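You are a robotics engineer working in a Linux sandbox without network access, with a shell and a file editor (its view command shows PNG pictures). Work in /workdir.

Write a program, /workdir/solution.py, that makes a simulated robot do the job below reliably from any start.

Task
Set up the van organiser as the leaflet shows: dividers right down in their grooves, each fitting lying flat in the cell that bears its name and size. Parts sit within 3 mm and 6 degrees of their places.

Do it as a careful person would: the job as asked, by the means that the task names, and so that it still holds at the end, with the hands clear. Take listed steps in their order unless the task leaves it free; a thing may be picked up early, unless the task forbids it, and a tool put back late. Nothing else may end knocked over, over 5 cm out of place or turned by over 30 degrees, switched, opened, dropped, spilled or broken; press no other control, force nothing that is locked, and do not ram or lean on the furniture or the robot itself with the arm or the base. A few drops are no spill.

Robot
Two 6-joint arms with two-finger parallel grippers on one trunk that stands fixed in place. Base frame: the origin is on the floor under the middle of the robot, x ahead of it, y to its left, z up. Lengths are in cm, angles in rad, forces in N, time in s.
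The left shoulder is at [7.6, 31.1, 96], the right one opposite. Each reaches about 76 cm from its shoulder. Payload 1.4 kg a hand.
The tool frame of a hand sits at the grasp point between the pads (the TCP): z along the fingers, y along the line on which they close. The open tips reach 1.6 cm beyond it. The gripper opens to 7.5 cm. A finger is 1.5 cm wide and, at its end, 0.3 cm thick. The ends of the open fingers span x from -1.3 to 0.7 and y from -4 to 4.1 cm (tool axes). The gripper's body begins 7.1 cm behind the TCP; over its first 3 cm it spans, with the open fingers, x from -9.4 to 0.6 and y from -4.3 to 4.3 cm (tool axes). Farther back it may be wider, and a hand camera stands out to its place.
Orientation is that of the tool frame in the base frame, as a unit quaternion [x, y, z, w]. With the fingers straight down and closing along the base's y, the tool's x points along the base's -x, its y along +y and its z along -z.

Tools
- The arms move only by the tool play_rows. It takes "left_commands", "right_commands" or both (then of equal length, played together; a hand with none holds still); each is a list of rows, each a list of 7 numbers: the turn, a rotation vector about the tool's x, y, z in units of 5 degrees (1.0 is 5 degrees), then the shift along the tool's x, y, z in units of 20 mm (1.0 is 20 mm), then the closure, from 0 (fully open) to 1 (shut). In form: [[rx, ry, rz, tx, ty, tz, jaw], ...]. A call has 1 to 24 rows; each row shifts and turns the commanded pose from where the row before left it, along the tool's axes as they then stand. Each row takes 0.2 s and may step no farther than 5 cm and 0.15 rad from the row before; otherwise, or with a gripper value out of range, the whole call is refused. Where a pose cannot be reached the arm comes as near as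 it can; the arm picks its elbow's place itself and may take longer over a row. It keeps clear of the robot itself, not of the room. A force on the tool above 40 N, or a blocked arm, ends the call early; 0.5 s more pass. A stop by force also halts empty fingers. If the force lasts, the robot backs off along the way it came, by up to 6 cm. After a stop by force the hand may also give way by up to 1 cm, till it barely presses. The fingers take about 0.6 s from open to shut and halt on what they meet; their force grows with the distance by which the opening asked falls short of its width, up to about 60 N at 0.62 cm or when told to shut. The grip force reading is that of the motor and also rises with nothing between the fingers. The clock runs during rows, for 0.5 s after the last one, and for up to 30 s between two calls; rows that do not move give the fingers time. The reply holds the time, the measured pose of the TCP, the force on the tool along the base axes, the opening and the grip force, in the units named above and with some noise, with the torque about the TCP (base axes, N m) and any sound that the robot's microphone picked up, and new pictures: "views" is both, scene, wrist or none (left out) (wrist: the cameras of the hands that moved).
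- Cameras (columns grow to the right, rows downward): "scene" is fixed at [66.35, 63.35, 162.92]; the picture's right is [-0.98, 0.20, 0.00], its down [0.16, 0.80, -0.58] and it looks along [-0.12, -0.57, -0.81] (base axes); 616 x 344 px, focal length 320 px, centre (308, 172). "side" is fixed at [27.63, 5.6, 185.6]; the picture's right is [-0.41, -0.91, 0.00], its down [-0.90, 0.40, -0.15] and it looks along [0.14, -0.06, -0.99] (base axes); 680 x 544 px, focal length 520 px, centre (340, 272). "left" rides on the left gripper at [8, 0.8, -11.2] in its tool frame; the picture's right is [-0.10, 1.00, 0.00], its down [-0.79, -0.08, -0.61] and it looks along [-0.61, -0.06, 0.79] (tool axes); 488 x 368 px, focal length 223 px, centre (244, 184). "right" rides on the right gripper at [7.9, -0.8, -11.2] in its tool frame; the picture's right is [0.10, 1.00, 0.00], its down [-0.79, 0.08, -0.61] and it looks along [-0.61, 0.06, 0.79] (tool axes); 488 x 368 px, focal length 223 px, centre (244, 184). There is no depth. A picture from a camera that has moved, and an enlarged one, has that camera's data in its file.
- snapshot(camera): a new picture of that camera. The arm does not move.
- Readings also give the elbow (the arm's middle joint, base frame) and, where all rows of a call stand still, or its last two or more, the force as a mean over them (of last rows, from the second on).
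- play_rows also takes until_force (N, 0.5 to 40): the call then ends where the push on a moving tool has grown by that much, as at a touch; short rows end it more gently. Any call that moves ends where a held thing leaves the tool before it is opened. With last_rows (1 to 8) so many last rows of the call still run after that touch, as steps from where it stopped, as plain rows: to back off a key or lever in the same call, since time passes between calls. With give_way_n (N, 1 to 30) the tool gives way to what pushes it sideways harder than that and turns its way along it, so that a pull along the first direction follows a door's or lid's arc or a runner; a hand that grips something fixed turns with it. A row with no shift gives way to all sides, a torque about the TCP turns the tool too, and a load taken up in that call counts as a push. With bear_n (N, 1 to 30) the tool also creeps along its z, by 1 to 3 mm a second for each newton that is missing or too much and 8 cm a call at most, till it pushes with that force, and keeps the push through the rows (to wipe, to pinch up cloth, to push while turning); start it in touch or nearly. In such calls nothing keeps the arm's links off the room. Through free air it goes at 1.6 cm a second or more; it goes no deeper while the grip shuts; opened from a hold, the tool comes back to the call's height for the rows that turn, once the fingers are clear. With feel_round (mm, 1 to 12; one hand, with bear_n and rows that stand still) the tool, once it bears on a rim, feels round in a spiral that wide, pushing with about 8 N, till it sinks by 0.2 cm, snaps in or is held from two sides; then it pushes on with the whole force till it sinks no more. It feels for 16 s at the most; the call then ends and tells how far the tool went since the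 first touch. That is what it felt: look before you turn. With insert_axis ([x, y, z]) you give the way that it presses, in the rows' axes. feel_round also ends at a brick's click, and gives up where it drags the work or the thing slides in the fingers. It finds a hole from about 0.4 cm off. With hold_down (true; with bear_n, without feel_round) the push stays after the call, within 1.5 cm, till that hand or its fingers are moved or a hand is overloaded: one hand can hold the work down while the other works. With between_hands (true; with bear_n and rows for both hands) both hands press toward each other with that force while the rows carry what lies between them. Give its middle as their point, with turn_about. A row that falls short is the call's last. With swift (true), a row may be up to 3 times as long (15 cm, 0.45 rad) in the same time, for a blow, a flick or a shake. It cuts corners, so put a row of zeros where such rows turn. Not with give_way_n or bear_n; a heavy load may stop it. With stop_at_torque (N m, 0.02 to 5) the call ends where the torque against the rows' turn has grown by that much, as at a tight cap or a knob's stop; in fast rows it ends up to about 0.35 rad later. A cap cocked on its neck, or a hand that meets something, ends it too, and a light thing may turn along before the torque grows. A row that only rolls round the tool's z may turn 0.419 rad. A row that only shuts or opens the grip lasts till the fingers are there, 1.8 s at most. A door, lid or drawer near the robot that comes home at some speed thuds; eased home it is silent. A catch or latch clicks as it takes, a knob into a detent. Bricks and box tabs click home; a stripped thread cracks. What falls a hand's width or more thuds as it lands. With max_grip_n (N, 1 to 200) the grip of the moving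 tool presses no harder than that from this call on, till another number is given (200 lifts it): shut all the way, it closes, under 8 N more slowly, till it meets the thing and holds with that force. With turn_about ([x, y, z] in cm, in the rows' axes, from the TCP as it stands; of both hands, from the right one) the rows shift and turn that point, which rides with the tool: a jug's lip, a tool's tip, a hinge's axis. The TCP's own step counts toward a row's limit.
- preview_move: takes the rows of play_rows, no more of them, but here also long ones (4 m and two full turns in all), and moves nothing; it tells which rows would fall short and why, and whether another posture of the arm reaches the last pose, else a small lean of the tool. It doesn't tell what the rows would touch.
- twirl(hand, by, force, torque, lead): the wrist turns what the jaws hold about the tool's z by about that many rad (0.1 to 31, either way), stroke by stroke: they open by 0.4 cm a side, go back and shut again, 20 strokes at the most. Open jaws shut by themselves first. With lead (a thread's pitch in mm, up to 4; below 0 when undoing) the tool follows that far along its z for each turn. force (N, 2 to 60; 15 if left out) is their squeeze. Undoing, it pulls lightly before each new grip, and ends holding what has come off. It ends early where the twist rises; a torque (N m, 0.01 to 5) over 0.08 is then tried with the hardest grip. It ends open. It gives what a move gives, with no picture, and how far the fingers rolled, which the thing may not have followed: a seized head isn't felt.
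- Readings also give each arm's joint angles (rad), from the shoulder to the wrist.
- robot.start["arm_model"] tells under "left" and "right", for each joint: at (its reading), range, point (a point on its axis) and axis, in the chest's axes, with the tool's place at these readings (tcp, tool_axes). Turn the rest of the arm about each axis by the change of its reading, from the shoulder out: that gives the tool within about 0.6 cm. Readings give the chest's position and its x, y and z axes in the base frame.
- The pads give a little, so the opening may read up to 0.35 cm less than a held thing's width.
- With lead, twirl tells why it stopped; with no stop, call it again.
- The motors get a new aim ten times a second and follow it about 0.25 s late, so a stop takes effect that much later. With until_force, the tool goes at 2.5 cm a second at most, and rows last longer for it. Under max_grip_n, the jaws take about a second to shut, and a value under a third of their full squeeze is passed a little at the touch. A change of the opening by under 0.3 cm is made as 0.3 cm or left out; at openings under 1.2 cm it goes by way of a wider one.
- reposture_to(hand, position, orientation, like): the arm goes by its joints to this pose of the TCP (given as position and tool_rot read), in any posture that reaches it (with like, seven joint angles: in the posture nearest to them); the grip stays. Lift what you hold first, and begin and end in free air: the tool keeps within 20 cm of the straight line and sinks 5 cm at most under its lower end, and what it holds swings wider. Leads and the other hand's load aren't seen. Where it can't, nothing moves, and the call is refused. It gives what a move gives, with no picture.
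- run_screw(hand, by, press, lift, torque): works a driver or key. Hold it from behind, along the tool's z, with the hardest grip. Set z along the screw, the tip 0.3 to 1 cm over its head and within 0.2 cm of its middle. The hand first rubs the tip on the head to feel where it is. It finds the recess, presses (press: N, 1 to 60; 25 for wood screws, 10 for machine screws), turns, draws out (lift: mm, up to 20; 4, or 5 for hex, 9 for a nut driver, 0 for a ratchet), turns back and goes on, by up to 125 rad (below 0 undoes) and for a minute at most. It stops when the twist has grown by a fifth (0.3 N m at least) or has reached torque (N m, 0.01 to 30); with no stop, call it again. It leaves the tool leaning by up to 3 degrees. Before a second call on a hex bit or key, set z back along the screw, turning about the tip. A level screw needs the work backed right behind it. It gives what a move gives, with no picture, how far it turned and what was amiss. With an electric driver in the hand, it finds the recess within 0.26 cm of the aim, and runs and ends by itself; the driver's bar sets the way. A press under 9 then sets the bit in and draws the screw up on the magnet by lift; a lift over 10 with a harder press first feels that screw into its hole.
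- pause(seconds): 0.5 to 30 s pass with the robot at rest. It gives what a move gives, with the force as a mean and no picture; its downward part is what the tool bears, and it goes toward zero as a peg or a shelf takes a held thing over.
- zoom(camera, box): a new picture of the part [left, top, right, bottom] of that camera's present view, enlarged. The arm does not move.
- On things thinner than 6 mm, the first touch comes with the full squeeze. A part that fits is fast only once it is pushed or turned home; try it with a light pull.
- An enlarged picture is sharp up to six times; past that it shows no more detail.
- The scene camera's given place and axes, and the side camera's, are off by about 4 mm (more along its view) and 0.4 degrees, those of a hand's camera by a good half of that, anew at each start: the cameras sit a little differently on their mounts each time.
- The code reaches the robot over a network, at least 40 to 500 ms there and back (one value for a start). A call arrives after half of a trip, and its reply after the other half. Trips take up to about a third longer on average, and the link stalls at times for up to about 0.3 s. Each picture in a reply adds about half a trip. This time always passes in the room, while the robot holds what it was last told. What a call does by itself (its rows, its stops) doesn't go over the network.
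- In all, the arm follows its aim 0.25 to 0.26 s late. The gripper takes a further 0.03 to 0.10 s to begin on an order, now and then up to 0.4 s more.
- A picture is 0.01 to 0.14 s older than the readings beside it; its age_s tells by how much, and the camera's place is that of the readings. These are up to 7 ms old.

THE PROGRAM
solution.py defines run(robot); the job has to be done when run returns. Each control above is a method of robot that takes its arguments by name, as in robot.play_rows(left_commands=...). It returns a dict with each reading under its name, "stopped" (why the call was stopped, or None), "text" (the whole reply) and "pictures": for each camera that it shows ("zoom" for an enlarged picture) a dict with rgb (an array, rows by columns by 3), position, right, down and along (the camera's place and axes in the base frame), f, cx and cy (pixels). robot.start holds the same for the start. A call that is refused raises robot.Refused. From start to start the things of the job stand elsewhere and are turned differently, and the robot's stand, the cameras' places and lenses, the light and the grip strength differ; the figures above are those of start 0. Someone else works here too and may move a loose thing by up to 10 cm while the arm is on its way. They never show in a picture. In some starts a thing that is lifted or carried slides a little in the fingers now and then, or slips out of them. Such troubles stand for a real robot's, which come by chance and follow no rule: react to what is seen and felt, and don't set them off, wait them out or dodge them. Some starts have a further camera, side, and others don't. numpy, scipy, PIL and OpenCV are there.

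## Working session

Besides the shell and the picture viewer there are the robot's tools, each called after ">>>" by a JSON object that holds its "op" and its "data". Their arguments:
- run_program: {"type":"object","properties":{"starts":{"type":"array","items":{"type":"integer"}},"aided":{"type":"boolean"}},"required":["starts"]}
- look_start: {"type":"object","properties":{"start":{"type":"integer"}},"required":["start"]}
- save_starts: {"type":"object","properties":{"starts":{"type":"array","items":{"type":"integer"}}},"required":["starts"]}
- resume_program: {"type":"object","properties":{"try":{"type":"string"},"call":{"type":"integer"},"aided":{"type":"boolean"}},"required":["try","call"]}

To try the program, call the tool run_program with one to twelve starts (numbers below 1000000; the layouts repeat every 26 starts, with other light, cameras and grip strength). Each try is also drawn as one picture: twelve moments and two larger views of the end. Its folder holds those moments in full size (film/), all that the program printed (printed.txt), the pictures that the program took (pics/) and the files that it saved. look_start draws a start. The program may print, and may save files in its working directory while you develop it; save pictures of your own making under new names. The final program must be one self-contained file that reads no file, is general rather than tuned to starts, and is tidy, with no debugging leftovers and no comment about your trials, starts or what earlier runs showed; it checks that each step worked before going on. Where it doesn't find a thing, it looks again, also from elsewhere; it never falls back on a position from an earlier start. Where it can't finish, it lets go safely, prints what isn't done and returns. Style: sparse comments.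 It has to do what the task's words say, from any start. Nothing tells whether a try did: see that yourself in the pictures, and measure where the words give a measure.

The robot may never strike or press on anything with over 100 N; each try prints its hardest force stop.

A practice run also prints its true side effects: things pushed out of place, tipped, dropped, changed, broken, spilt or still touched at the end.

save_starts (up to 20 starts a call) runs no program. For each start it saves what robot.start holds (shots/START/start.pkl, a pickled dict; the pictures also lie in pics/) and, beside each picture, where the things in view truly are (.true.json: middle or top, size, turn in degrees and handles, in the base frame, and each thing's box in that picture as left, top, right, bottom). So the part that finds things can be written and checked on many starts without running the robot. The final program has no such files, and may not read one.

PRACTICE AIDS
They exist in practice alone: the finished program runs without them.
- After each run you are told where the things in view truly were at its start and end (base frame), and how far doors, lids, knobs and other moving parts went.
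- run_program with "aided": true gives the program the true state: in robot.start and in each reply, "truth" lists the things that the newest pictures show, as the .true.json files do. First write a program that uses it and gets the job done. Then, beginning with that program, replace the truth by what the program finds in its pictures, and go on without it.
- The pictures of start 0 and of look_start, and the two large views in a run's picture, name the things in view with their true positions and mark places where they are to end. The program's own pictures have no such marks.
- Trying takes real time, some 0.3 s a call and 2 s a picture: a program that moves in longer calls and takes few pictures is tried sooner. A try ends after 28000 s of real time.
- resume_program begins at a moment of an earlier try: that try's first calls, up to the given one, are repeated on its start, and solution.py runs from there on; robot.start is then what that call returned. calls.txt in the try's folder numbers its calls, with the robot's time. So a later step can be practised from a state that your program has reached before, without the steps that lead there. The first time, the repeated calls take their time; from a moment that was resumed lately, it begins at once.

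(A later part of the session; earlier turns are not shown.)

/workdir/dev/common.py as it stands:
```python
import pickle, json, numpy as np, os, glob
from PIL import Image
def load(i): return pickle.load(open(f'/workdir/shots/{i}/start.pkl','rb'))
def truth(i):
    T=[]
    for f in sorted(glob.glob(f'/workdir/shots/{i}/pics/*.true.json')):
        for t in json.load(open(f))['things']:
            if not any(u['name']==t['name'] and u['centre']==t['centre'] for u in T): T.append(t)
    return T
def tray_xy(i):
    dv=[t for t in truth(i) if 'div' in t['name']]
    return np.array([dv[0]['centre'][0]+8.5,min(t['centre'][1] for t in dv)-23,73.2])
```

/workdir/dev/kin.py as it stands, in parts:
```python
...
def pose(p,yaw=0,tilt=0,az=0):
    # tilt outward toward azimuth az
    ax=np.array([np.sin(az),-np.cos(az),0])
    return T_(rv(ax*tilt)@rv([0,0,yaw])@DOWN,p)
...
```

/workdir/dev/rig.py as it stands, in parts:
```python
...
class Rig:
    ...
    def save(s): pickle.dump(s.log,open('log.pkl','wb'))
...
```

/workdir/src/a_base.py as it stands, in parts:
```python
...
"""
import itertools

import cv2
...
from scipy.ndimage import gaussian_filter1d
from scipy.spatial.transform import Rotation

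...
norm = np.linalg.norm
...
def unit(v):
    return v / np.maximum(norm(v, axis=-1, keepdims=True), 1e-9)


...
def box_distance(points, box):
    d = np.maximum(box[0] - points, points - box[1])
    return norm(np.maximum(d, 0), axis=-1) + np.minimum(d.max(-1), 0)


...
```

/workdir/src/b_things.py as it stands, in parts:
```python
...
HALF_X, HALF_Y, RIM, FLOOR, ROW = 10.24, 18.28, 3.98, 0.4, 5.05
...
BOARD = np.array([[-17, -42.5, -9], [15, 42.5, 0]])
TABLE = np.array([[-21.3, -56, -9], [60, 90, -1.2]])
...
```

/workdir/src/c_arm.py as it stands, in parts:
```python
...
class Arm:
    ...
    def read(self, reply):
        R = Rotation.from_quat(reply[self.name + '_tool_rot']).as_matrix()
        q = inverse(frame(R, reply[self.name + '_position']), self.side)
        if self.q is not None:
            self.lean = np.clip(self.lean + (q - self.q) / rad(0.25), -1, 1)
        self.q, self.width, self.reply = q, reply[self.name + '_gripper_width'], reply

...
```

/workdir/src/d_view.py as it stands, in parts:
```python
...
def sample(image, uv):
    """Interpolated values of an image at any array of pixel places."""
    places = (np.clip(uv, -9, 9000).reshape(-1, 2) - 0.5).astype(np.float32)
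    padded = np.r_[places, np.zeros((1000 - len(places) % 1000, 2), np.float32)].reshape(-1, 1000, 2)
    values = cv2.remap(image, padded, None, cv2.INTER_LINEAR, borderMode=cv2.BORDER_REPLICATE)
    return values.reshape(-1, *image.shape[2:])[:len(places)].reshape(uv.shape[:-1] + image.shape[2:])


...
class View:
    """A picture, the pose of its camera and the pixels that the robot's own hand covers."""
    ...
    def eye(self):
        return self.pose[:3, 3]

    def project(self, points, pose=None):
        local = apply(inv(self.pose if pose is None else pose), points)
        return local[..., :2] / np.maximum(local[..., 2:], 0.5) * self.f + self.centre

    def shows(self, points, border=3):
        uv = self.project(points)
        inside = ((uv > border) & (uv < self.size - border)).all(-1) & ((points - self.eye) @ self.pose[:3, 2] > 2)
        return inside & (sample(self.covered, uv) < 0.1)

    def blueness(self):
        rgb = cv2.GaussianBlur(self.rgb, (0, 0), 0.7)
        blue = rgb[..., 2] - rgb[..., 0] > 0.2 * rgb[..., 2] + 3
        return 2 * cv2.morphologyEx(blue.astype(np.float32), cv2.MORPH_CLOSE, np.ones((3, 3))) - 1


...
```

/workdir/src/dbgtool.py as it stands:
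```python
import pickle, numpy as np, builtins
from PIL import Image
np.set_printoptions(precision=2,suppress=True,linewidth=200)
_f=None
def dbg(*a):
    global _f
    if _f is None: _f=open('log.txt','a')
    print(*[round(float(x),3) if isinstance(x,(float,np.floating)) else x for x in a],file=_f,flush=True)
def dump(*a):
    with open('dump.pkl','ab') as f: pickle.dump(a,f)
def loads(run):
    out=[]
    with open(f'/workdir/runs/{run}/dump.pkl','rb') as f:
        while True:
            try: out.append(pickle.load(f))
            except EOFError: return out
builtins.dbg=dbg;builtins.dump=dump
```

>>> {"op": "run_program", "data": {"starts": [0,2,4,9,12,25], "aided": true}}

```text
start 0: the program ran to its end; ended at 271 s after 107 calls; force stops 0; side effects: none; picture: runs/011_start0/film.png
truly, at the start (base frame, cm): large cross middle [44.8, -18.5, 74.5], turned -83.0 degrees; yellow divider middle [47.8, 47.0, 75.0], turned -90.0 degrees; large tee middle [37.6, -6.0, 73.9], turned 107.0 degrees; yellow divider middle [47.8, 43.6, 75.0], turned -90.0 degrees; large elbow middle [61.7, 40.9, 74.5], turned 61.0 degrees; yellow divider middle [47.8, 40.2, 75.0], turned -90.0 degrees; large coupling middle [43.1, -33.8, 74.5], turned 42.0 degrees; small coupling middle [71.6, 39.1, 73.9], turned 28.0 degrees; yellow divider middle [47.8, 36.8, 75.0], turned -90.0 degrees; small elbow middle [64.7, -16.6, 74.2], turned -55.0 degrees; yellow divider middle [47.8, 33.4, 75.0], turned -90.0 degrees; small tee middle [69.7, -27.6, 74.2], turned 65.0 degrees; yellow divider middle [47.8, 30.0, 75.0], turned -90.0 degrees; small cross middle [55.3, -18.5, 74.2], turned -85.0 degrees
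truly, at the end (base frame, cm): large cross middle [44.8, -18.5, 74.5], turned -83.0 degrees; yellow divider middle [47.8, 47.0, 75.0], turned -90.0 degrees; large tee middle [37.6, -6.0, 73.9], turned 107.0 degrees; yellow divider middle [47.8, 43.6, 75.0], turned -90.0 degrees; large elbow middle [61.7, 40.9, 74.5], turned 61.0 degrees; yellow divider middle [47.8, 40.2, 75.0], turned -90.0 degrees; large coupling middle [43.1, -33.8, 74.5], turned 42.0 degrees; small coupling middle [71.6, 39.1, 73.9], turned 28.0 degrees; yellow divider middle [47.8, 36.8, 75.0], turned -90.0 degrees; small elbow middle [64.7, -16.6, 74.2], turned -55.0 degrees; yellow divider middle [47.8, 33.4, 75.0], turned -90.0 degrees; small tee middle [69.7, -27.6, 74.2], turned 65.0 degrees; yellow divider middle [47.8, 30.0, 75.0], turned -90.0 degrees; small cross middle [55.3, -18.5, 74.2], turned -85.0 degrees; blue thermometer middle [64.8, 57.4, 74.3], turned -90.0 degrees; air vent middle [71.0, 57.4, 76.2], turned -90.0 degrees

start 2: the program ran to its end; ended at 279 s after 106 calls; force stops 0; side effects: none; picture: runs/011_start2/film.png
truly, at the start (base frame, cm): large cross middle [40.3, -29.3, 74.5], turned -8.0 degrees; yellow divider middle [47.8, 37.0, 75.0], turned -90.0 degrees; large tee middle [38.5, -44.9, 74.0], turned 102.0 degrees; yellow divider middle [47.8, 33.6, 75.0], turned -90.0 degrees; large elbow middle [67.4, 25.1, 74.5], turned 52.0 degrees; yellow divider middle [47.8, 30.2, 75.0], turned -90.0 degrees; large coupling middle [48.4, -46.3, 74.2], turned 82.0 degrees; small coupling middle [73.8, 35.3, 73.0], turned 91.0 degrees; yellow divider middle [47.8, 26.8, 75.0], turned -90.0 degrees; small elbow middle [72.5,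 -35.8, 73.6], turned 172.0 degrees; yellow divider middle [47.8, 23.4, 75.0], turned -90.0 degrees; small tee middle [64.7, -25.5, 74.2], turned 1.0 degrees; yellow divider middle [47.8, 20.0, 75.0], turned -90.0 degrees; small cross middle [55.3, -28.5, 74.2], turned -85.0 degrees; van organiser middle [56.3, -3.0, 75.2], turned -90.0 degrees; organiser kit board middle [55.3, -3.0, 73.2], turned -90.0 degrees
truly, at the end (base frame, cm): large cross middle [40.3, -29.3, 74.5], turned -8.0 degrees; yellow divider middle [47.8, 37.0, 75.0], turned -90.0 degrees; large tee middle [38.5, -44.9, 74.0], turned 102.0 degrees; yellow divider middle [47.8, 33.6, 75.0], turned -90.0 degrees; large elbow middle [67.4, 25.1, 74.5], turned 52.0 degrees; yellow divider middle [47.8, 30.2, 75.0], turned -90.0 degrees; large coupling middle [48.4, -46.3, 74.2], turned 82.0 degrees; small coupling middle [73.8, 35.3, 73.0], turned 91.0 degrees; yellow divider middle [47.8, 26.8, 75.0], turned -90.0 degrees; small elbow middle [72.5, -35.8, 73.6], turned 172.0 degrees; yellow divider middle [47.8, 23.4, 75.0], turned -90.0 degrees; small tee middle [64.7, -25.5, 74.2], turned 1.0 degrees; yellow divider middle [47.8, 20.0, 75.0], turned -90.0 degrees; small cross middle [55.3, -28.5, 74.2], turned -85.0 degrees; air vent middle [71.0, 47.4, 76.2], turned -90.0 degrees; blue thermometer middle [64.8, 47.4, 74.3], turned -90.0 degrees

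start 4: the program ran to its end; ended at 250 s after 102 calls; force stops 0; side effects: none; picture: runs/011_start4/film.png
truly, at the start (base frame, cm): large cross middle [41.9, -33.0, 74.5], turned -25.0 degrees; yellow divider middle [47.8, 37.0, 75.0], turned -90.0 degrees; large tee middle [54.3, -43.5, 74.5], turned 79.0 degrees; yellow divider middle [47.8, 33.6, 75.0], turned -90.0 degrees; large elbow middle [68.2, 23.8, 74.5], turned 106.0 degrees; yellow divider middle [47.8, 30.2, 75.0], turned -90.0 degrees; large coupling middle [46.5, -43.9, 74.5], turned -80.0 degrees; small coupling middle [65.9, 29.9, 74.2], turned 35.0 degrees; yellow divider middle [47.8, 26.8, 75.0], turned -90.0 degrees; small elbow middle [72.6, -37.7, 73.7], turned -6.0 degrees; yellow divider middle [47.8, 23.4, 75.0], turned -90.0 degrees; small tee middle [65.8, -39.5, 74.2], turned -82.0 degrees; yellow divider middle [47.8, 20.0, 75.0], turned -90.0 degrees; small cross middle [38.3, -12.2, 73.8], turned 136.0 degrees; van organiser middle [56.3, -3.0, 75.2], turned -90.0 degrees; organiser kit board middle [55.3, -3.0, 73.2], turned -90.0 degrees
truly, at the end (base frame, cm): large cross middle [41.9, -33.0, 74.5], turned -25.0 degrees; yellow divider middle [47.8, 37.0, 75.0], turned -90.0 degrees; large tee middle [54.3, -43.5, 74.5], turned 79.0 degrees; yellow divider middle [47.8, 33.6, 75.0], turned -90.0 degrees; large elbow middle [68.2, 23.8, 74.5], turned 106.0 degrees; yellow divider middle [47.8, 30.2, 75.0], turned -90.0 degrees; large coupling middle [46.5, -43.9, 74.5], turned -80.0 degrees; small coupling middle [65.9, 29.9, 74.2], turned 35.0 degrees; yellow divider middle [47.8, 26.8, 75.0], turned -90.0 degrees; small elbow middle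 [72.6, -37.7, 73.7], turned -6.0 degrees; yellow divider middle [47.8, 23.4, 75.0], turned -90.0 degrees; small tee middle [65.8, -39.5, 74.2], turned -82.0 degrees; yellow divider middle [47.8, 20.0, 75.0], turned -90.0 degrees; small cross middle [38.3, -12.2, 73.8], turned 136.0 degrees; blue thermometer middle [64.8, 47.4, 74.3], turned -90.0 degrees; air vent middle [71.0, 47.4, 76.2], turned -90.0 degrees

start 9: the program ran to its end; ended at 241 s after 103 calls; force stops 0; side effects: none; picture: runs/011_start9/film.png
truly, at the start (base frame, cm): large cross middle [43.3, -29.2, 74.5], turned -40.0 degrees; yellow divider middle [47.8, 37.0, 75.0], turned -90.0 degrees; large tee middle [50.9, -40.7, 74.5], turned -155.0 degrees; yellow divider middle [47.8, 33.6, 75.0], turned -90.0 degrees; large elbow middle [61.1, 26.2, 74.5], turned 152.0 degrees; yellow divider middle [47.8, 30.2, 75.0], turned -90.0 degrees; large coupling middle [38.2, -39.2, 74.2], turned -159.0 degrees; small coupling middle [69.4, 31.2, 74.2], turned -3.0 degrees; yellow divider middle [47.8, 26.8, 75.0], turned -90.0 degrees; small elbow middle [65.6, -33.2, 74.2], turned -12.0 degrees; yellow divider middle [47.8, 23.4, 75.0], turned -90.0 degrees; small tee middle [75.3, -33.2, 73.0], turned 12.0 degrees; yellow divider middle [47.8, 20.0, 75.0], turned -90.0 degrees; small cross middle [60.8, -41.7, 74.2], turned -179.0 degrees; blue thermometer middle [64.8, 47.4, 74.3], turned -90.0 degrees
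truly, at the end (base frame, cm): large cross middle [43.3, -29.2, 74.5], turned -40.0 degrees; yellow divider middle [47.8, 37.0, 75.0], turned -90.0 degrees; large tee middle [50.9, -40.7, 74.5], turned -155.0 degrees; yellow divider middle [47.8, 33.6, 75.0], turned -90.0 degrees; large elbow middle [61.1, 26.2, 74.5], turned 152.0 degrees; yellow divider middle [47.8, 30.2, 75.0], turned -90.0 degrees; large coupling middle [38.2, -39.2, 74.2], turned -159.0 degrees; small coupling middle [69.4, 31.2, 74.2], turned -3.0 degrees; yellow divider middle [47.8, 26.8, 75.0], turned -90.0 degrees; small elbow middle [65.6, -33.2, 74.2], turned -12.0 degrees; yellow divider middle [47.8, 23.4, 75.0], turned -90.0 degrees; small tee middle [75.3, -33.2, 73.0], turned 12.0 degrees; yellow divider middle [47.8, 20.0, 75.0], turned -90.0 degrees; small cross middle [60.8, -41.7, 74.2], turned -179.0 degrees; blue thermometer middle [64.8, 47.4, 74.3], turned -90.0 degrees; air vent middle [71.0, 47.4, 76.2], turned -90.0 degrees

start 12: the program ran to its end; ended at 268 s after 106 calls; force stops 0; side effects: none; picture: runs/011_start12/film.png
truly, at the start (base frame, cm): large cross middle [33.9, -31.6, 74.2], turned 41.0 degrees; yellow divider middle [42.8, 27.0, 75.0], turned -90.0 degrees; large tee middle [49.3, -50.8, 74.5], turned -169.0 degrees; yellow divider middle [42.8, 23.6, 75.0], turned -90.0 degrees; large elbow middle [57.0, 18.5, 74.5], turned 77.0 degrees; yellow divider middle [42.8, 20.2, 75.0], turned -90.0 degrees; large coupling middle [39.0, -54.3, 74.5], turned 113.0 degrees; small coupling middle [70.0, 20.7, 73.0], turned 94.0 degrees; yellow divider middle [42.8, 16.8, 75.0], turned -90.0 degrees; small elbow middle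 [58.9, -35.7, 74.2], turned -155.0 degrees; yellow divider middle [42.8, 13.4, 75.0], turned -90.0 degrees; small tee middle [63.6, -47.6, 74.2], turned -106.0 degrees; yellow divider middle [42.8, 10.0, 75.0], turned -90.0 degrees; small cross middle [48.9, -39.3, 74.2], turned -164.0 degrees; van organiser middle [51.3, -13.0, 75.2], turned -90.0 degrees; organiser kit board middle [50.3, -13.0, 73.2], turned -90.0 degrees
truly, at the end (base frame, cm): large cross middle [33.9, -31.6, 74.2], turned 41.0 degrees; yellow divider middle [42.8, 27.0, 75.0], turned -90.0 degrees; large tee middle [49.3, -50.8, 74.5], turned -169.0 degrees; yellow divider middle [42.8, 23.6, 75.0], turned -90.0 degrees; large elbow middle [57.0, 18.5, 74.5], turned 77.0 degrees; yellow divider middle [42.8, 20.2, 75.0], turned -90.0 degrees; large coupling middle [39.0, -54.3, 74.5], turned 113.0 degrees; small coupling middle [70.0, 20.7, 73.0], turned 94.0 degrees; yellow divider middle [42.8, 16.8, 75.0], turned -90.0 degrees; small elbow middle [58.9, -35.7, 74.2], turned -155.0 degrees; yellow divider middle [42.8, 13.4, 75.0], turned -90.0 degrees; small tee middle [63.6, -47.6, 74.2], turned -106.0 degrees; yellow divider middle [42.8, 10.0, 75.0], turned -90.0 degrees; small cross middle [48.9, -39.3, 74.2], turned -164.0 degrees; air vent middle [66.0, 37.4, 76.2], turned -90.0 degrees; blue thermometer middle [59.8, 37.4, 74.3], turned -90.0 degrees

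start 25: the program ran to its end; ended at 273 s after 106 calls; force stops 0; side effects: none; picture: runs/011_start25/film.png
truly, at the start (base frame, cm): large cross middle [42.0, -40.0, 74.5], turned -99.0 degrees; yellow divider middle [47.8, 32.0, 75.0], turned -90.0 degrees; large tee middle [66.1, -48.1, 74.5], turned 159.0 degrees; yellow divider middle [47.8, 28.6, 75.0], turned -90.0 degrees; large elbow middle [71.3, 20.6, 74.0], turned -169.0 degrees; yellow divider middle [47.8, 25.2, 75.0], turned -90.0 degrees; large coupling middle [42.1, -55.9, 73.3], turned 173.0 degrees; small coupling middle [63.8, 28.5, 74.2], turned -90.0 degrees; yellow divider middle [47.8, 21.8, 75.0], turned -90.0 degrees; small elbow middle [75.8, -34.7, 73.0], turned -11.0 degrees; yellow divider middle [47.8, 18.4, 75.0], turned -90.0 degrees; small tee middle [65.3, -31.5, 74.2], turned -3.0 degrees; yellow divider middle [47.8, 15.0, 75.0], turned -90.0 degrees; small cross middle [55.3, -33.5, 74.2], turned -85.0 degrees; blue thermometer middle [64.8, 42.4, 74.3], turned -90.0 degrees; red thermometer middle [64.8, 49.6, 74.3], turned -90.0 degrees
truly, at the end (base frame, cm): large cross middle [42.0, -40.0, 74.5], turned -99.0 degrees; yellow divider middle [47.8, 32.0, 75.0], turned -90.0 degrees; large tee middle [66.1, -48.1, 74.5], turned 159.0 degrees; yellow divider middle [47.8, 28.6, 75.0], turned -90.0 degrees; large elbow middle [71.3, 20.6, 74.0], turned -169.0 degrees; yellow divider middle [47.8, 25.2, 75.0], turned -90.0 degrees; large coupling middle [42.1, -55.9, 73.3], turned 173.0 degrees; small coupling middle [63.8, 28.5, 74.2], turned -90.0 degrees; yellow divider middle [47.8, 21.8, 75.0], turned -90.0 degrees; small elbow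 middle [75.8, -34.7, 73.0], turned -11.0 degrees; yellow divider middle [47.8, 18.4, 75.0], turned -90.0 degrees; small tee middle [65.3, -31.5, 74.2], turned -3.0 degrees; yellow divider middle [47.8, 15.0, 75.0], turned -90.0 degrees; small cross middle [55.3, -33.5, 74.2], turned -85.0 degrees; blue thermometer middle [64.8, 42.4, 74.3], turned -90.0 degrees; air vent middle [71.0, 42.4, 76.2], turned -90.0 degrees
```

```bash
cd /workdir; grep -h "no view\|STOP" runs/011_*/log.txt | sort | uniq -c; cat > dev/data.py <<'EOF'
import sys; sys.path[:0]=['/workdir/src','/workdir/dev']
from dbgtool import *
from d_view import *
from common import tray_xy
def views(run,tags):
    out=[]
    for e in loads(run):
        if e[0] in tags:
            v=View(e[1],e[2],e[3],e[4]);v.tag=e[0];v.truth=e[5];v.extra=e[6:];v.width=e[4];out.append(v)
    return out
def sheet(ims,cols,name='a',scale=1):
    ims=[np.clip(i,0,255).astype(np.uint8) for i in ims];ims+=[ims[0]*0]*(-len(ims)%cols)
    im=Image.fromarray(np.vstack([np.hstack(ims[i:i+cols]) for i in range(0,len(ims),cols)]))
    im.resize((int(im.width*scale),int(im.height*scale)),Image.LANCZOS).save(f'/workdir/view/{name}.png')
EOF
cd dev; python3 - <<'EOF'
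from data import *
V=views('011_start25',['survey']);sheet([v.rgb for v in V],4,'a',.9)
sheet([v.rgb for s in(0,2,4,9,12,25) for v in views(f'011_start{s}',['zoom'])[:8]],8,'b',.5)
EOF
```

```text
      2 no view elbow 15
      1 no view tee 15
```

View /workdir/view/a.png

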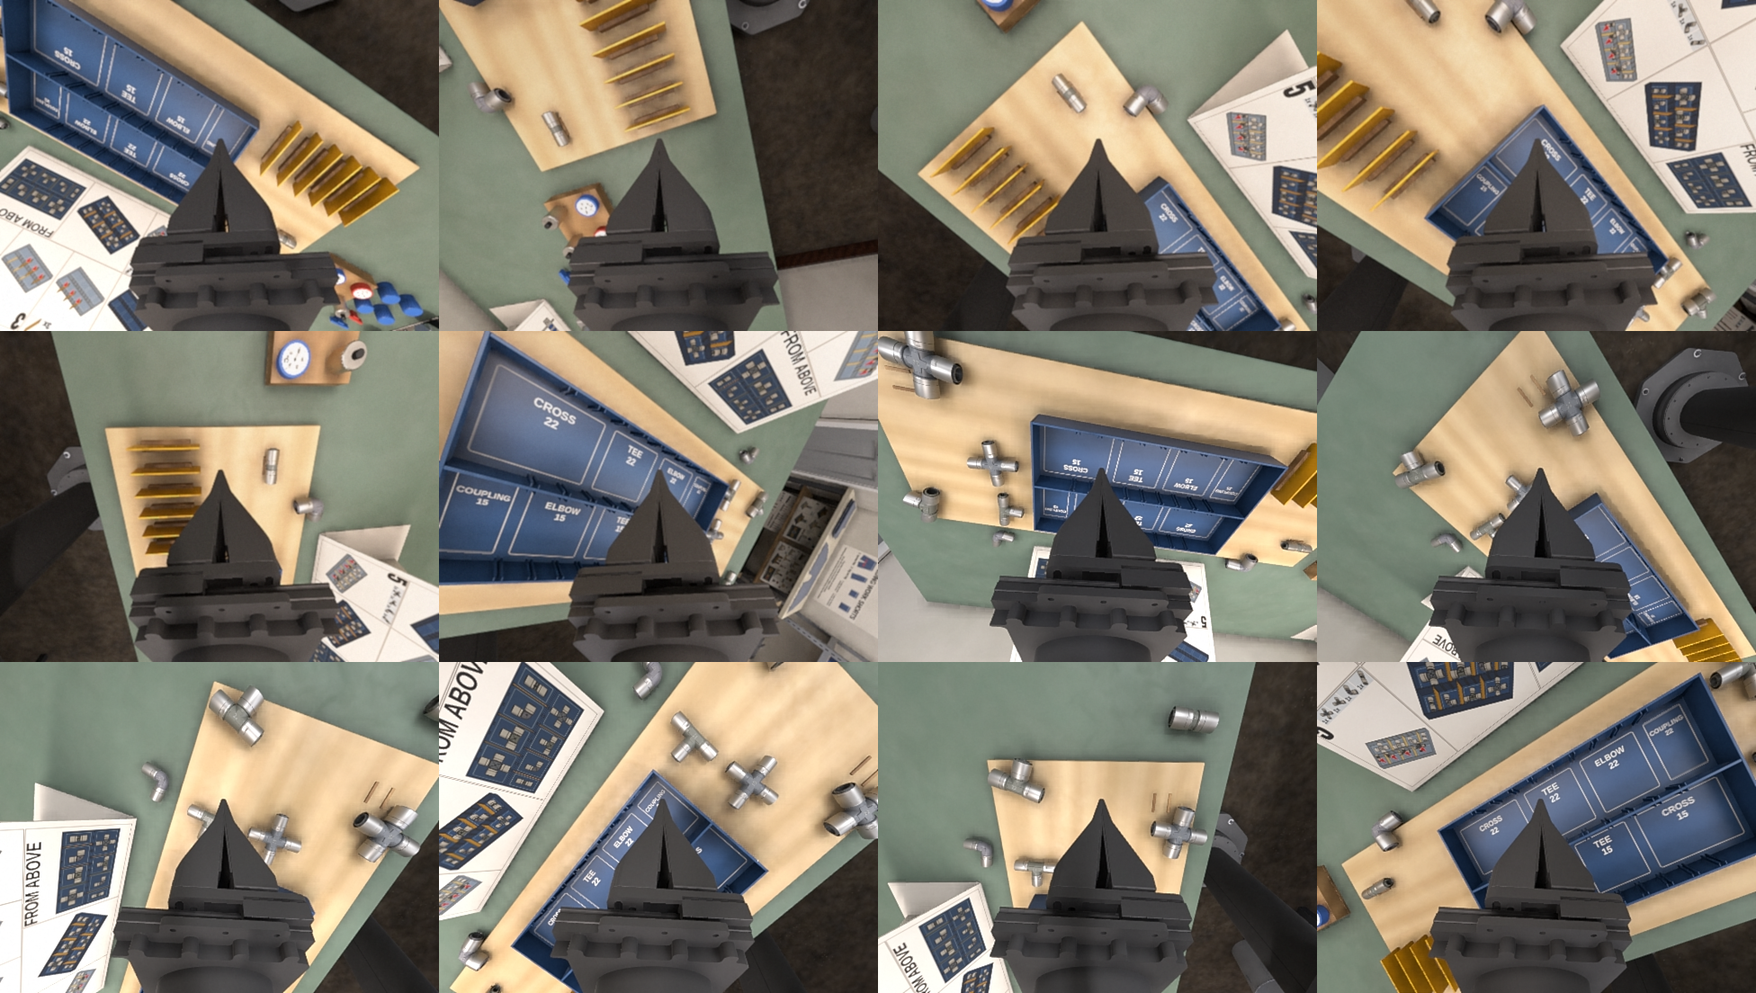

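View /workdir/view/b.png

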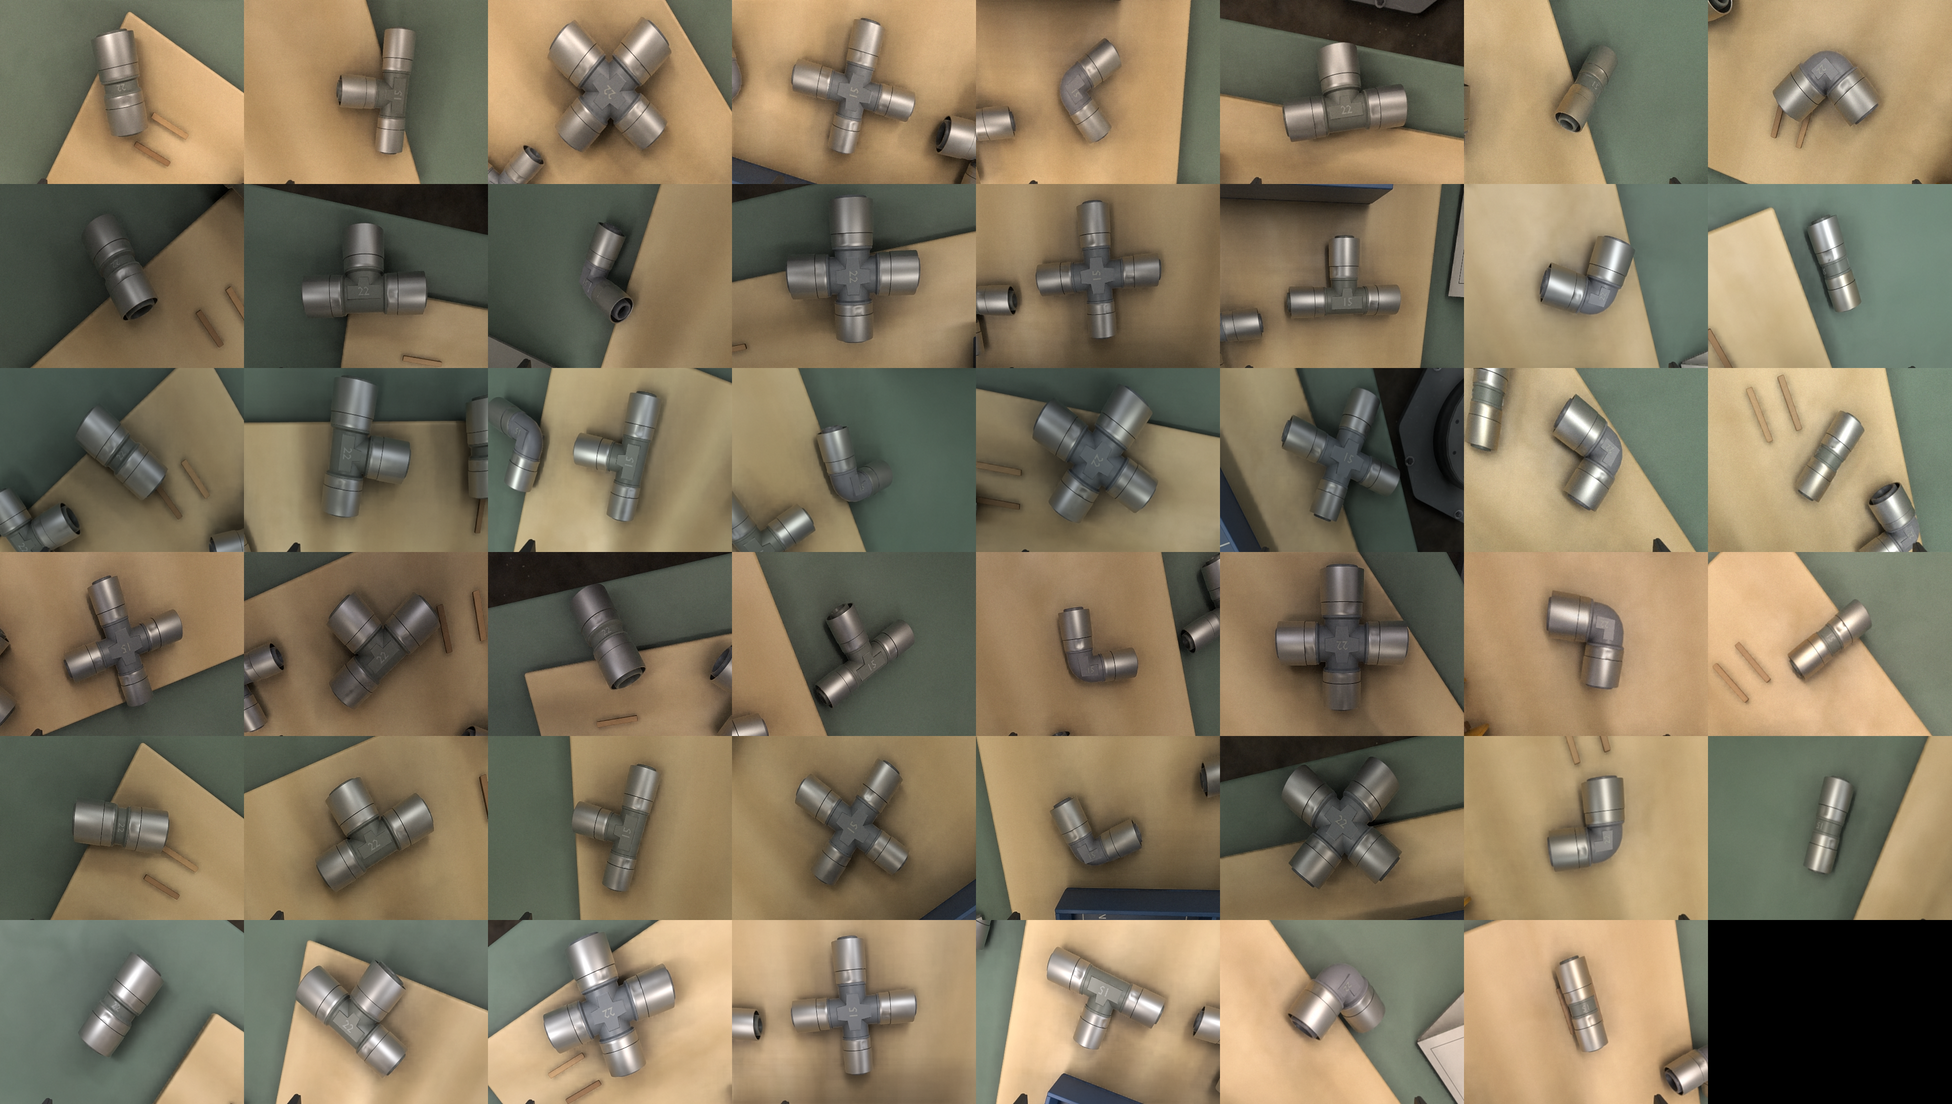

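```bash
cd /workdir/dev; python3 - <<'EOF'
from data import *
from t2 import from_truth
def rays(v):
    u,w=np.meshgrid(np.arange(v.size[0])+.5,np.arange(v.size[1])+.5)
    return np.stack([(u-v.centre[0])/v.f,(w-v.centre[1])/v.f,0*u+1],-1)@v.pose[:3,:3].T
def hit(v,d,z): return v.eye+d*((z-v.eye[2])/np.minimum(d[...,2],-1e-3))[...,None]
ims=[]
for s in(0,2,4,9,12,25):
    V=views(f'011_start{s}',['survey','close']);acc={k:[] for k in'wgbf'};o=tray_xy(s);T=[e for e in loads(f'011_start{s}') if e[0]=='origin'][0][2]
    for v in V:
        L=np.log(cv2.GaussianBlur(v.rgb,(0,0),.8)+2);c=np.stack([L[...,0]-L[...,1],L[...,2]-L[...,1]],-1);d=rays(v);ok=v.covered<.1
        P=hit(v,d,0)[...,:2];b=box_distance(P,BOARD[:,:2]);t=box_distance(P,np.array([[-10,-18],[10,18]]));Q=hit(v,d,-1.2)[...,:2]
        M=dict(w=(b<-1)&(t>4),g=(b>1.5)&(box_distance(Q,np.array([[-21,-56],[18,48]]))<0),b=t<-2)
        if v.tag=='close':
            n=v.extra[0].split();t=T[('large ' if n[1]=='22' else 'small ')+n[0]];M['f']=norm(hit(v,d,t['centre'][2]-73.2)-(t['centre']-o),axis=-1)<.7
        for k,m in M.items():
            if (m&ok).sum()>(2000 if k!='f' else 30): acc[k].append(np.r_[np.median(c[m&ok],0),np.median(np.abs(c[m&ok]-np.median(c[m&ok],0)),0)*1.48])
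    print(s,' '.join(f"{k}{np.mean(a,0)[:2]}±{np.std(a,0)[:2]}~{np.mean(a,0)[2:]}" for k,a in acc.items()))
    g=np.mean(acc['g'],0)[:2]
    for v in views(f'011_start{s}',['zoom'])[:8]:
        L=np.log(cv2.GaussianBlur(v.rgb,(0,0),1.5)+2);c=np.stack([L[...,0]-L[...,1],L[...,2]-L[...,1]],-1)-g
        ims.append(np.stack([128+c[...,0]*400,128+0*c[...,0],128+c[...,1]*600],-1))
sheet(ims,8,'a',.5)
EOF
```

```text
0 w[ 0.17 -0.31]±[0.02 0.01]~[0.04 0.03] g[-0.07 -0.16]±[0.03 0.01]~[0.01 0.01] b[-0.17  0.22]±[0.03 0.04]~[0.08 0.06] f[ 0.07 -0.12]±[0.05 0.08]~[0.02 0.04]
2 w[ 0.15 -0.28]±[0.02 0.02]~[0.02 0.03] g[-0.11 -0.12]±[0.04 0.02]~[0.02 0.01] b[-0.22  0.27]±[0.06 0.04]~[0.1  0.08] f[ 0.   -0.05]±[0.03 0.04]~[0.02 0.03]
4 w[ 0.11 -0.27]±[0.01 0.01]~[0.02 0.03] g[-0.16 -0.12]±[0.02 0.01]~[0.01 0.01] b[-0.24  0.24]±[0.05 0.03]~[0.09 0.08] f[-0.04 -0.05]±[0.05 0.06]~[0.02 0.04]
9 w[ 0.19 -0.28]±[0.01 0.01]~[0.03 0.04] g[-0.06 -0.13]±[0.02 0.01]~[0.02 0.02] b[-0.14  0.23]±[0.04 0.03]~[0.11 0.09] f[ 0.08 -0.08]±[0.07 0.09]~[0.02 0.03]
12 w[ 0.16 -0.32]±[0.   0.01]~[0.02 0.03] g[-0.11 -0.17]±[0.01 0.01]~[0.01 0.01] b[-0.2   0.22]±[0.04 0.03]~[0.09 0.06] f[ 0.03 -0.11]±[0.06 0.08]~[0.02 0.03]
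25 w[ 0.16 -0.26]±[0.02 0.02]~[0.03 0.03] g[-0.08 -0.12]±[0.02 0.02]~[0.01 0.01] b[-0.17  0.26]±[0.03 0.02]~[0.09 0.07] f[ 0.03 -0.04]±[0.04 0.06]~[0.02 0.03]
```

View /workdir/view/a.png

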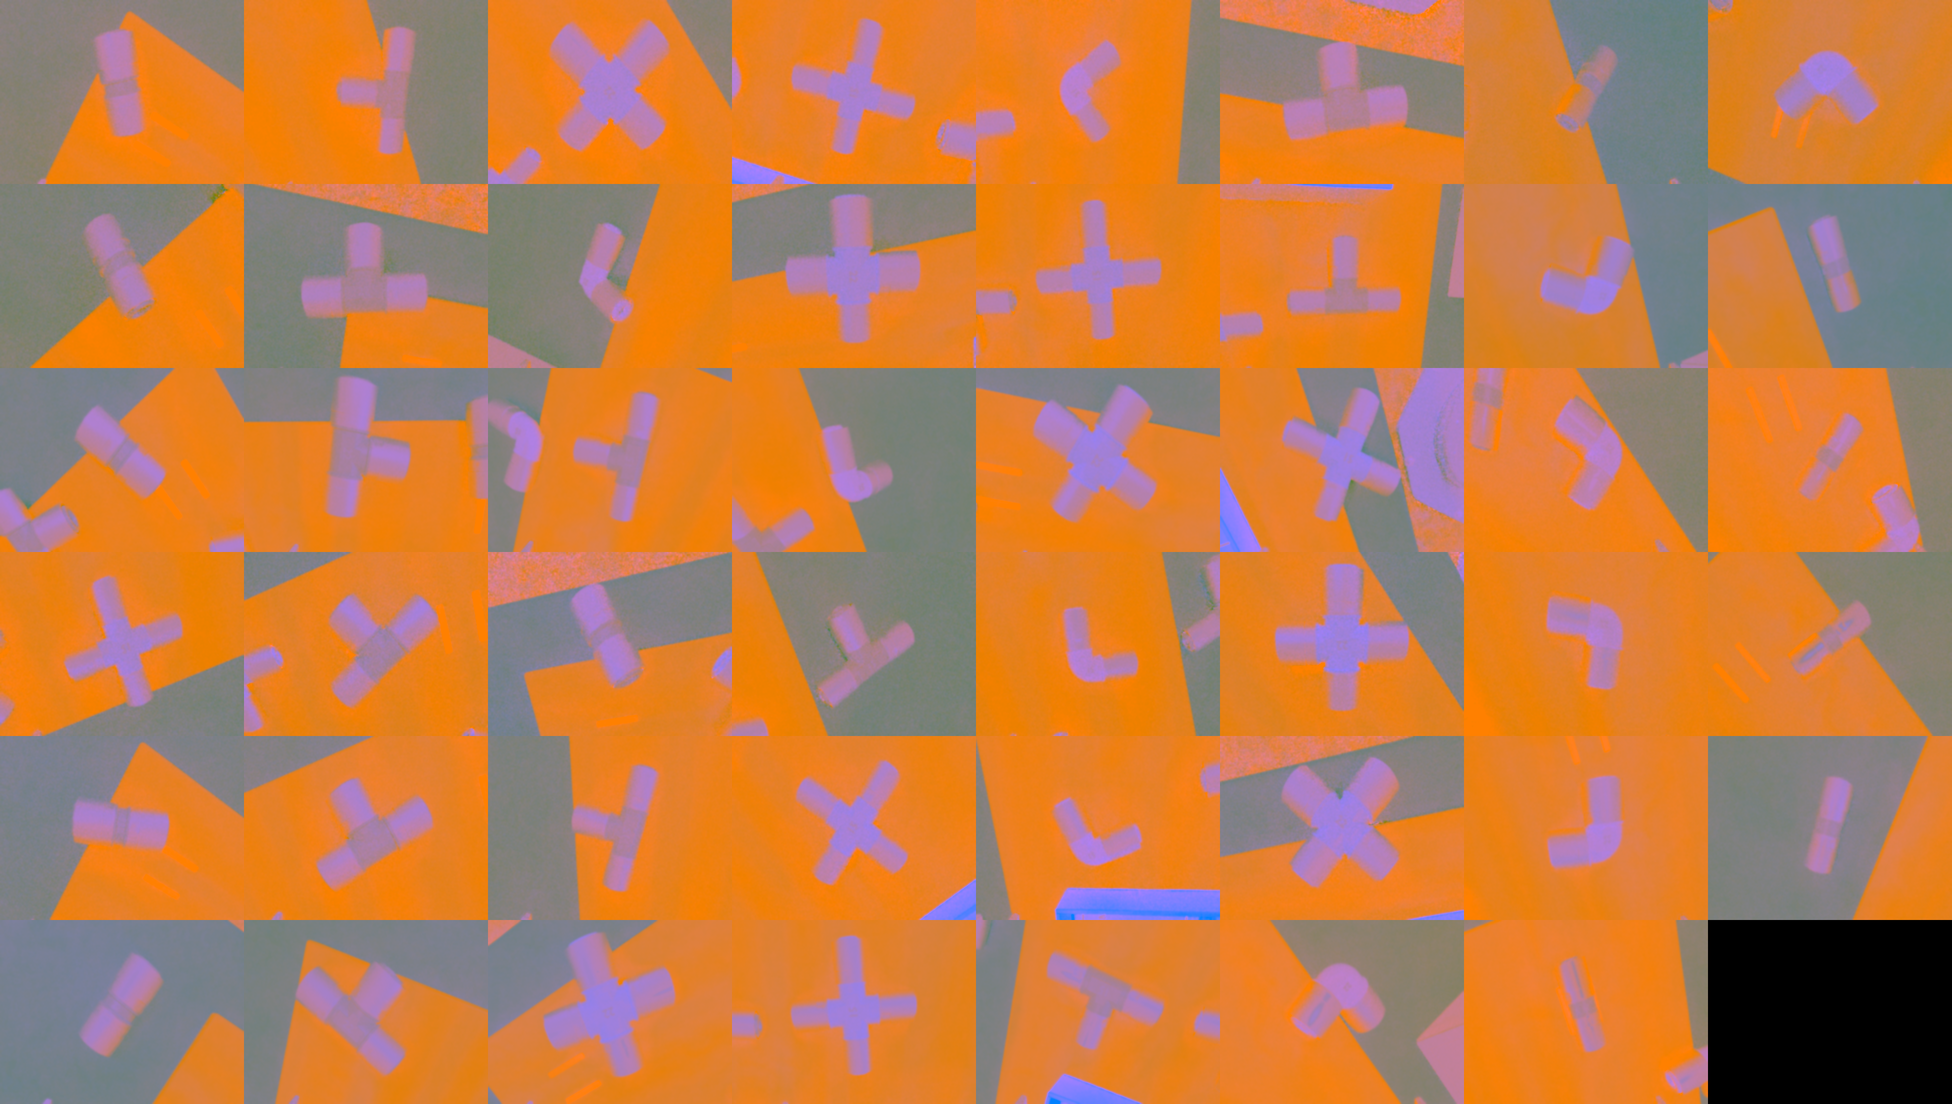

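```bash
cd /workdir; python3 - <<'EOF'
p='/workdir/src/d_view.py';s=open(p).read()
s=s.replace("import itertools\n","")
s=s.replace('''    def blueness(self):''','''    @functools.cached_property
    def rays(self):
        u, v = np.meshgrid(*[(np.arange(n) + 0.5 - c) / self.f for n, c in zip(self.size, self.centre)])
        return np.stack([u, v, 0 * u + 1], -1) @ self.pose[:3, :3].T

    def ground(self, z):
        """Where each pixel's ray meets the level z."""
        return self.eye[:2] + self.rays[..., :2] * (z - self.eye[2]) / np.minimum(self.rays[..., 2:], -1e-3)

    @functools.cached_property
    def tint(self):
        """Log of red and of blue over green."""
        level = np.log(cv2.GaussianBlur(self.rgb, (0, 0), max(0.6, self.f / 600)) + 2)
        return level[..., ::2] - level[..., 1:2]

    @functools.cached_property
    def grounds(self):
        """For wood, table and tray: how far each pixel lies outside it, and its tint in this light."""
        top, foot, rim = self.ground(0), self.ground(TABLE[1, 2]), self.ground(RIM)
        outer = np.outer((-1, 1), (HALF_X, HALF_Y))
        tray = np.minimum(box_distance(top, outer), box_distance(rim, outer))
        board = np.minimum(box_distance(top, BOARD[:, :2]), box_distance(foot, BOARD[:, :2]))
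        outside = np.maximum(board, -tray), np.maximum(-board, box_distance(foot, BENCH)), tray
        usual = np.array([[0.16, -0.29], [-0.1, -0.14], [-0.19, 0.24]])
        pure = [self.tint[(d < -0.8) & (self.covered < 0.1) & (norm(self.tint - c, axis=-1) < 0.16)]
                for d, c in zip(outside, usual)]
        share = np.array([len(p) / self.covered.size for p in pure])
        found = np.array([np.median(p, 0) if len(p) else c for p, c in zip(pure, usual)])
        cast = (share * [1, 1, 0.2]) @ (found - usual) / (share @ [1, 1, 0.2] + 0.005)
        return outside, np.where(share[:, None] > 0.015, found, usual + cast)

    @functools.cached_property
    def grey(self):
        """From 1 where a pixel is grey to -1 where it is the ground that should be there; 0 where that is unknown."""
        outside, (wood, green, blue) = self.grounds
        unlike = [((self.tint - wood) @ [-0.4, 0.92] - 0.075) / 0.045,
                  ((self.tint - green) @ [0.93, 0.36] - 0.05) / 0.03,
                  ((self.tint - blue) @ [0.5, -0.87] - 0.17) / 0.08]
        grey = np.min([np.where(d < 0.5, u, 1) for d, u in zip(outside, unlike)], 0)
        grey = np.minimum(grey, (self.tint[..., 1] - wood[1] + 0.15) / 0.05).clip(-1, 1)
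        known = (box_distance(self.ground(TABLE[1, 2]), TABLE[:, :2]) < -0.3) & (self.covered < 0.1)
        return np.float32(grey * known)

    def blueness(self):''')
open(p,'w').write(s)
p='/workdir/src/a_base.py';s=open(p).read()
s=s.replace("import itertools\n","import functools\nimport itertools\n").replace("from scipy.spatial","from scipy.optimize import linear_sum_assignment\nfrom scipy.spatial")
open(p,'w').write(s)
p='/workdir/src/b_things.py';s=open(p).read()
s=s.replace("RACK =","BENCH = np.array([[-21.3, -56], [45, 50]])\nRACK =")
open(p,'w').write(s)
EOF
cat > src/e_find.py <<'EOF'
from d_view import *  #DEV

# ---------------------------------------------------------------- finding things

CELL = 0.25
MAP_X, MAP_Y = np.meshgrid(np.arange(-26, 40, CELL), np.arange(-60, 54, CELL), indexing='ij')


def ground_height(x, y):
    xy = np.stack([x, y], -1)
    board = TABLE[1, 2] * np.clip(box_distance(xy, BOARD[:, :2]) / 3 + 0.3, 0, 1)
    return np.where((np.abs(x) < HALF_X) & (np.abs(y) < HALF_Y), FLOOR, board)


def from_above(views, images, z):
    """The images' mean on the map, at height z; near and steep views count most."""
    points = np.stack([MAP_X, MAP_Y, 0 * MAP_X + z], -1)
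    total, count = 0, 0
    for view, image in zip(views, images):
        way = view.eye - points
        value = sample(image, view.project(points))
        weight = view.shows(points) * (value != 0) * (unit(way)[..., 2] ** 2 * 30 / norm(way, axis=-1)) ** 2
        total, count = total + weight * value, count + weight
    return np.float32(total / (count + 0.01))

EOF
cd dev; python3 - <<'EOF'
from data import *
from e_find import *
import time
ims=[]
for s in(0,2,4,9,12,25):
    V=views(f'011_start{s}',['survey']);t=time.time()
    m=from_above(V,[v.grey for v in V],ground_height(MAP_X,MAP_Y)+1.1);m2=from_above(V,[v.grey for v in V],-1.2);print(time.time()-t)
    ims.append(np.stack([m,m,m2],-1)[::-1,::-1]*127+128)
sheet(ims,3,'a',1.3)
EOF
```

```text
2.027892589569092
1.6811459064483643
1.6603238582611084
1.753995418548584
1.8921728134155273
1.9159767627716064
```

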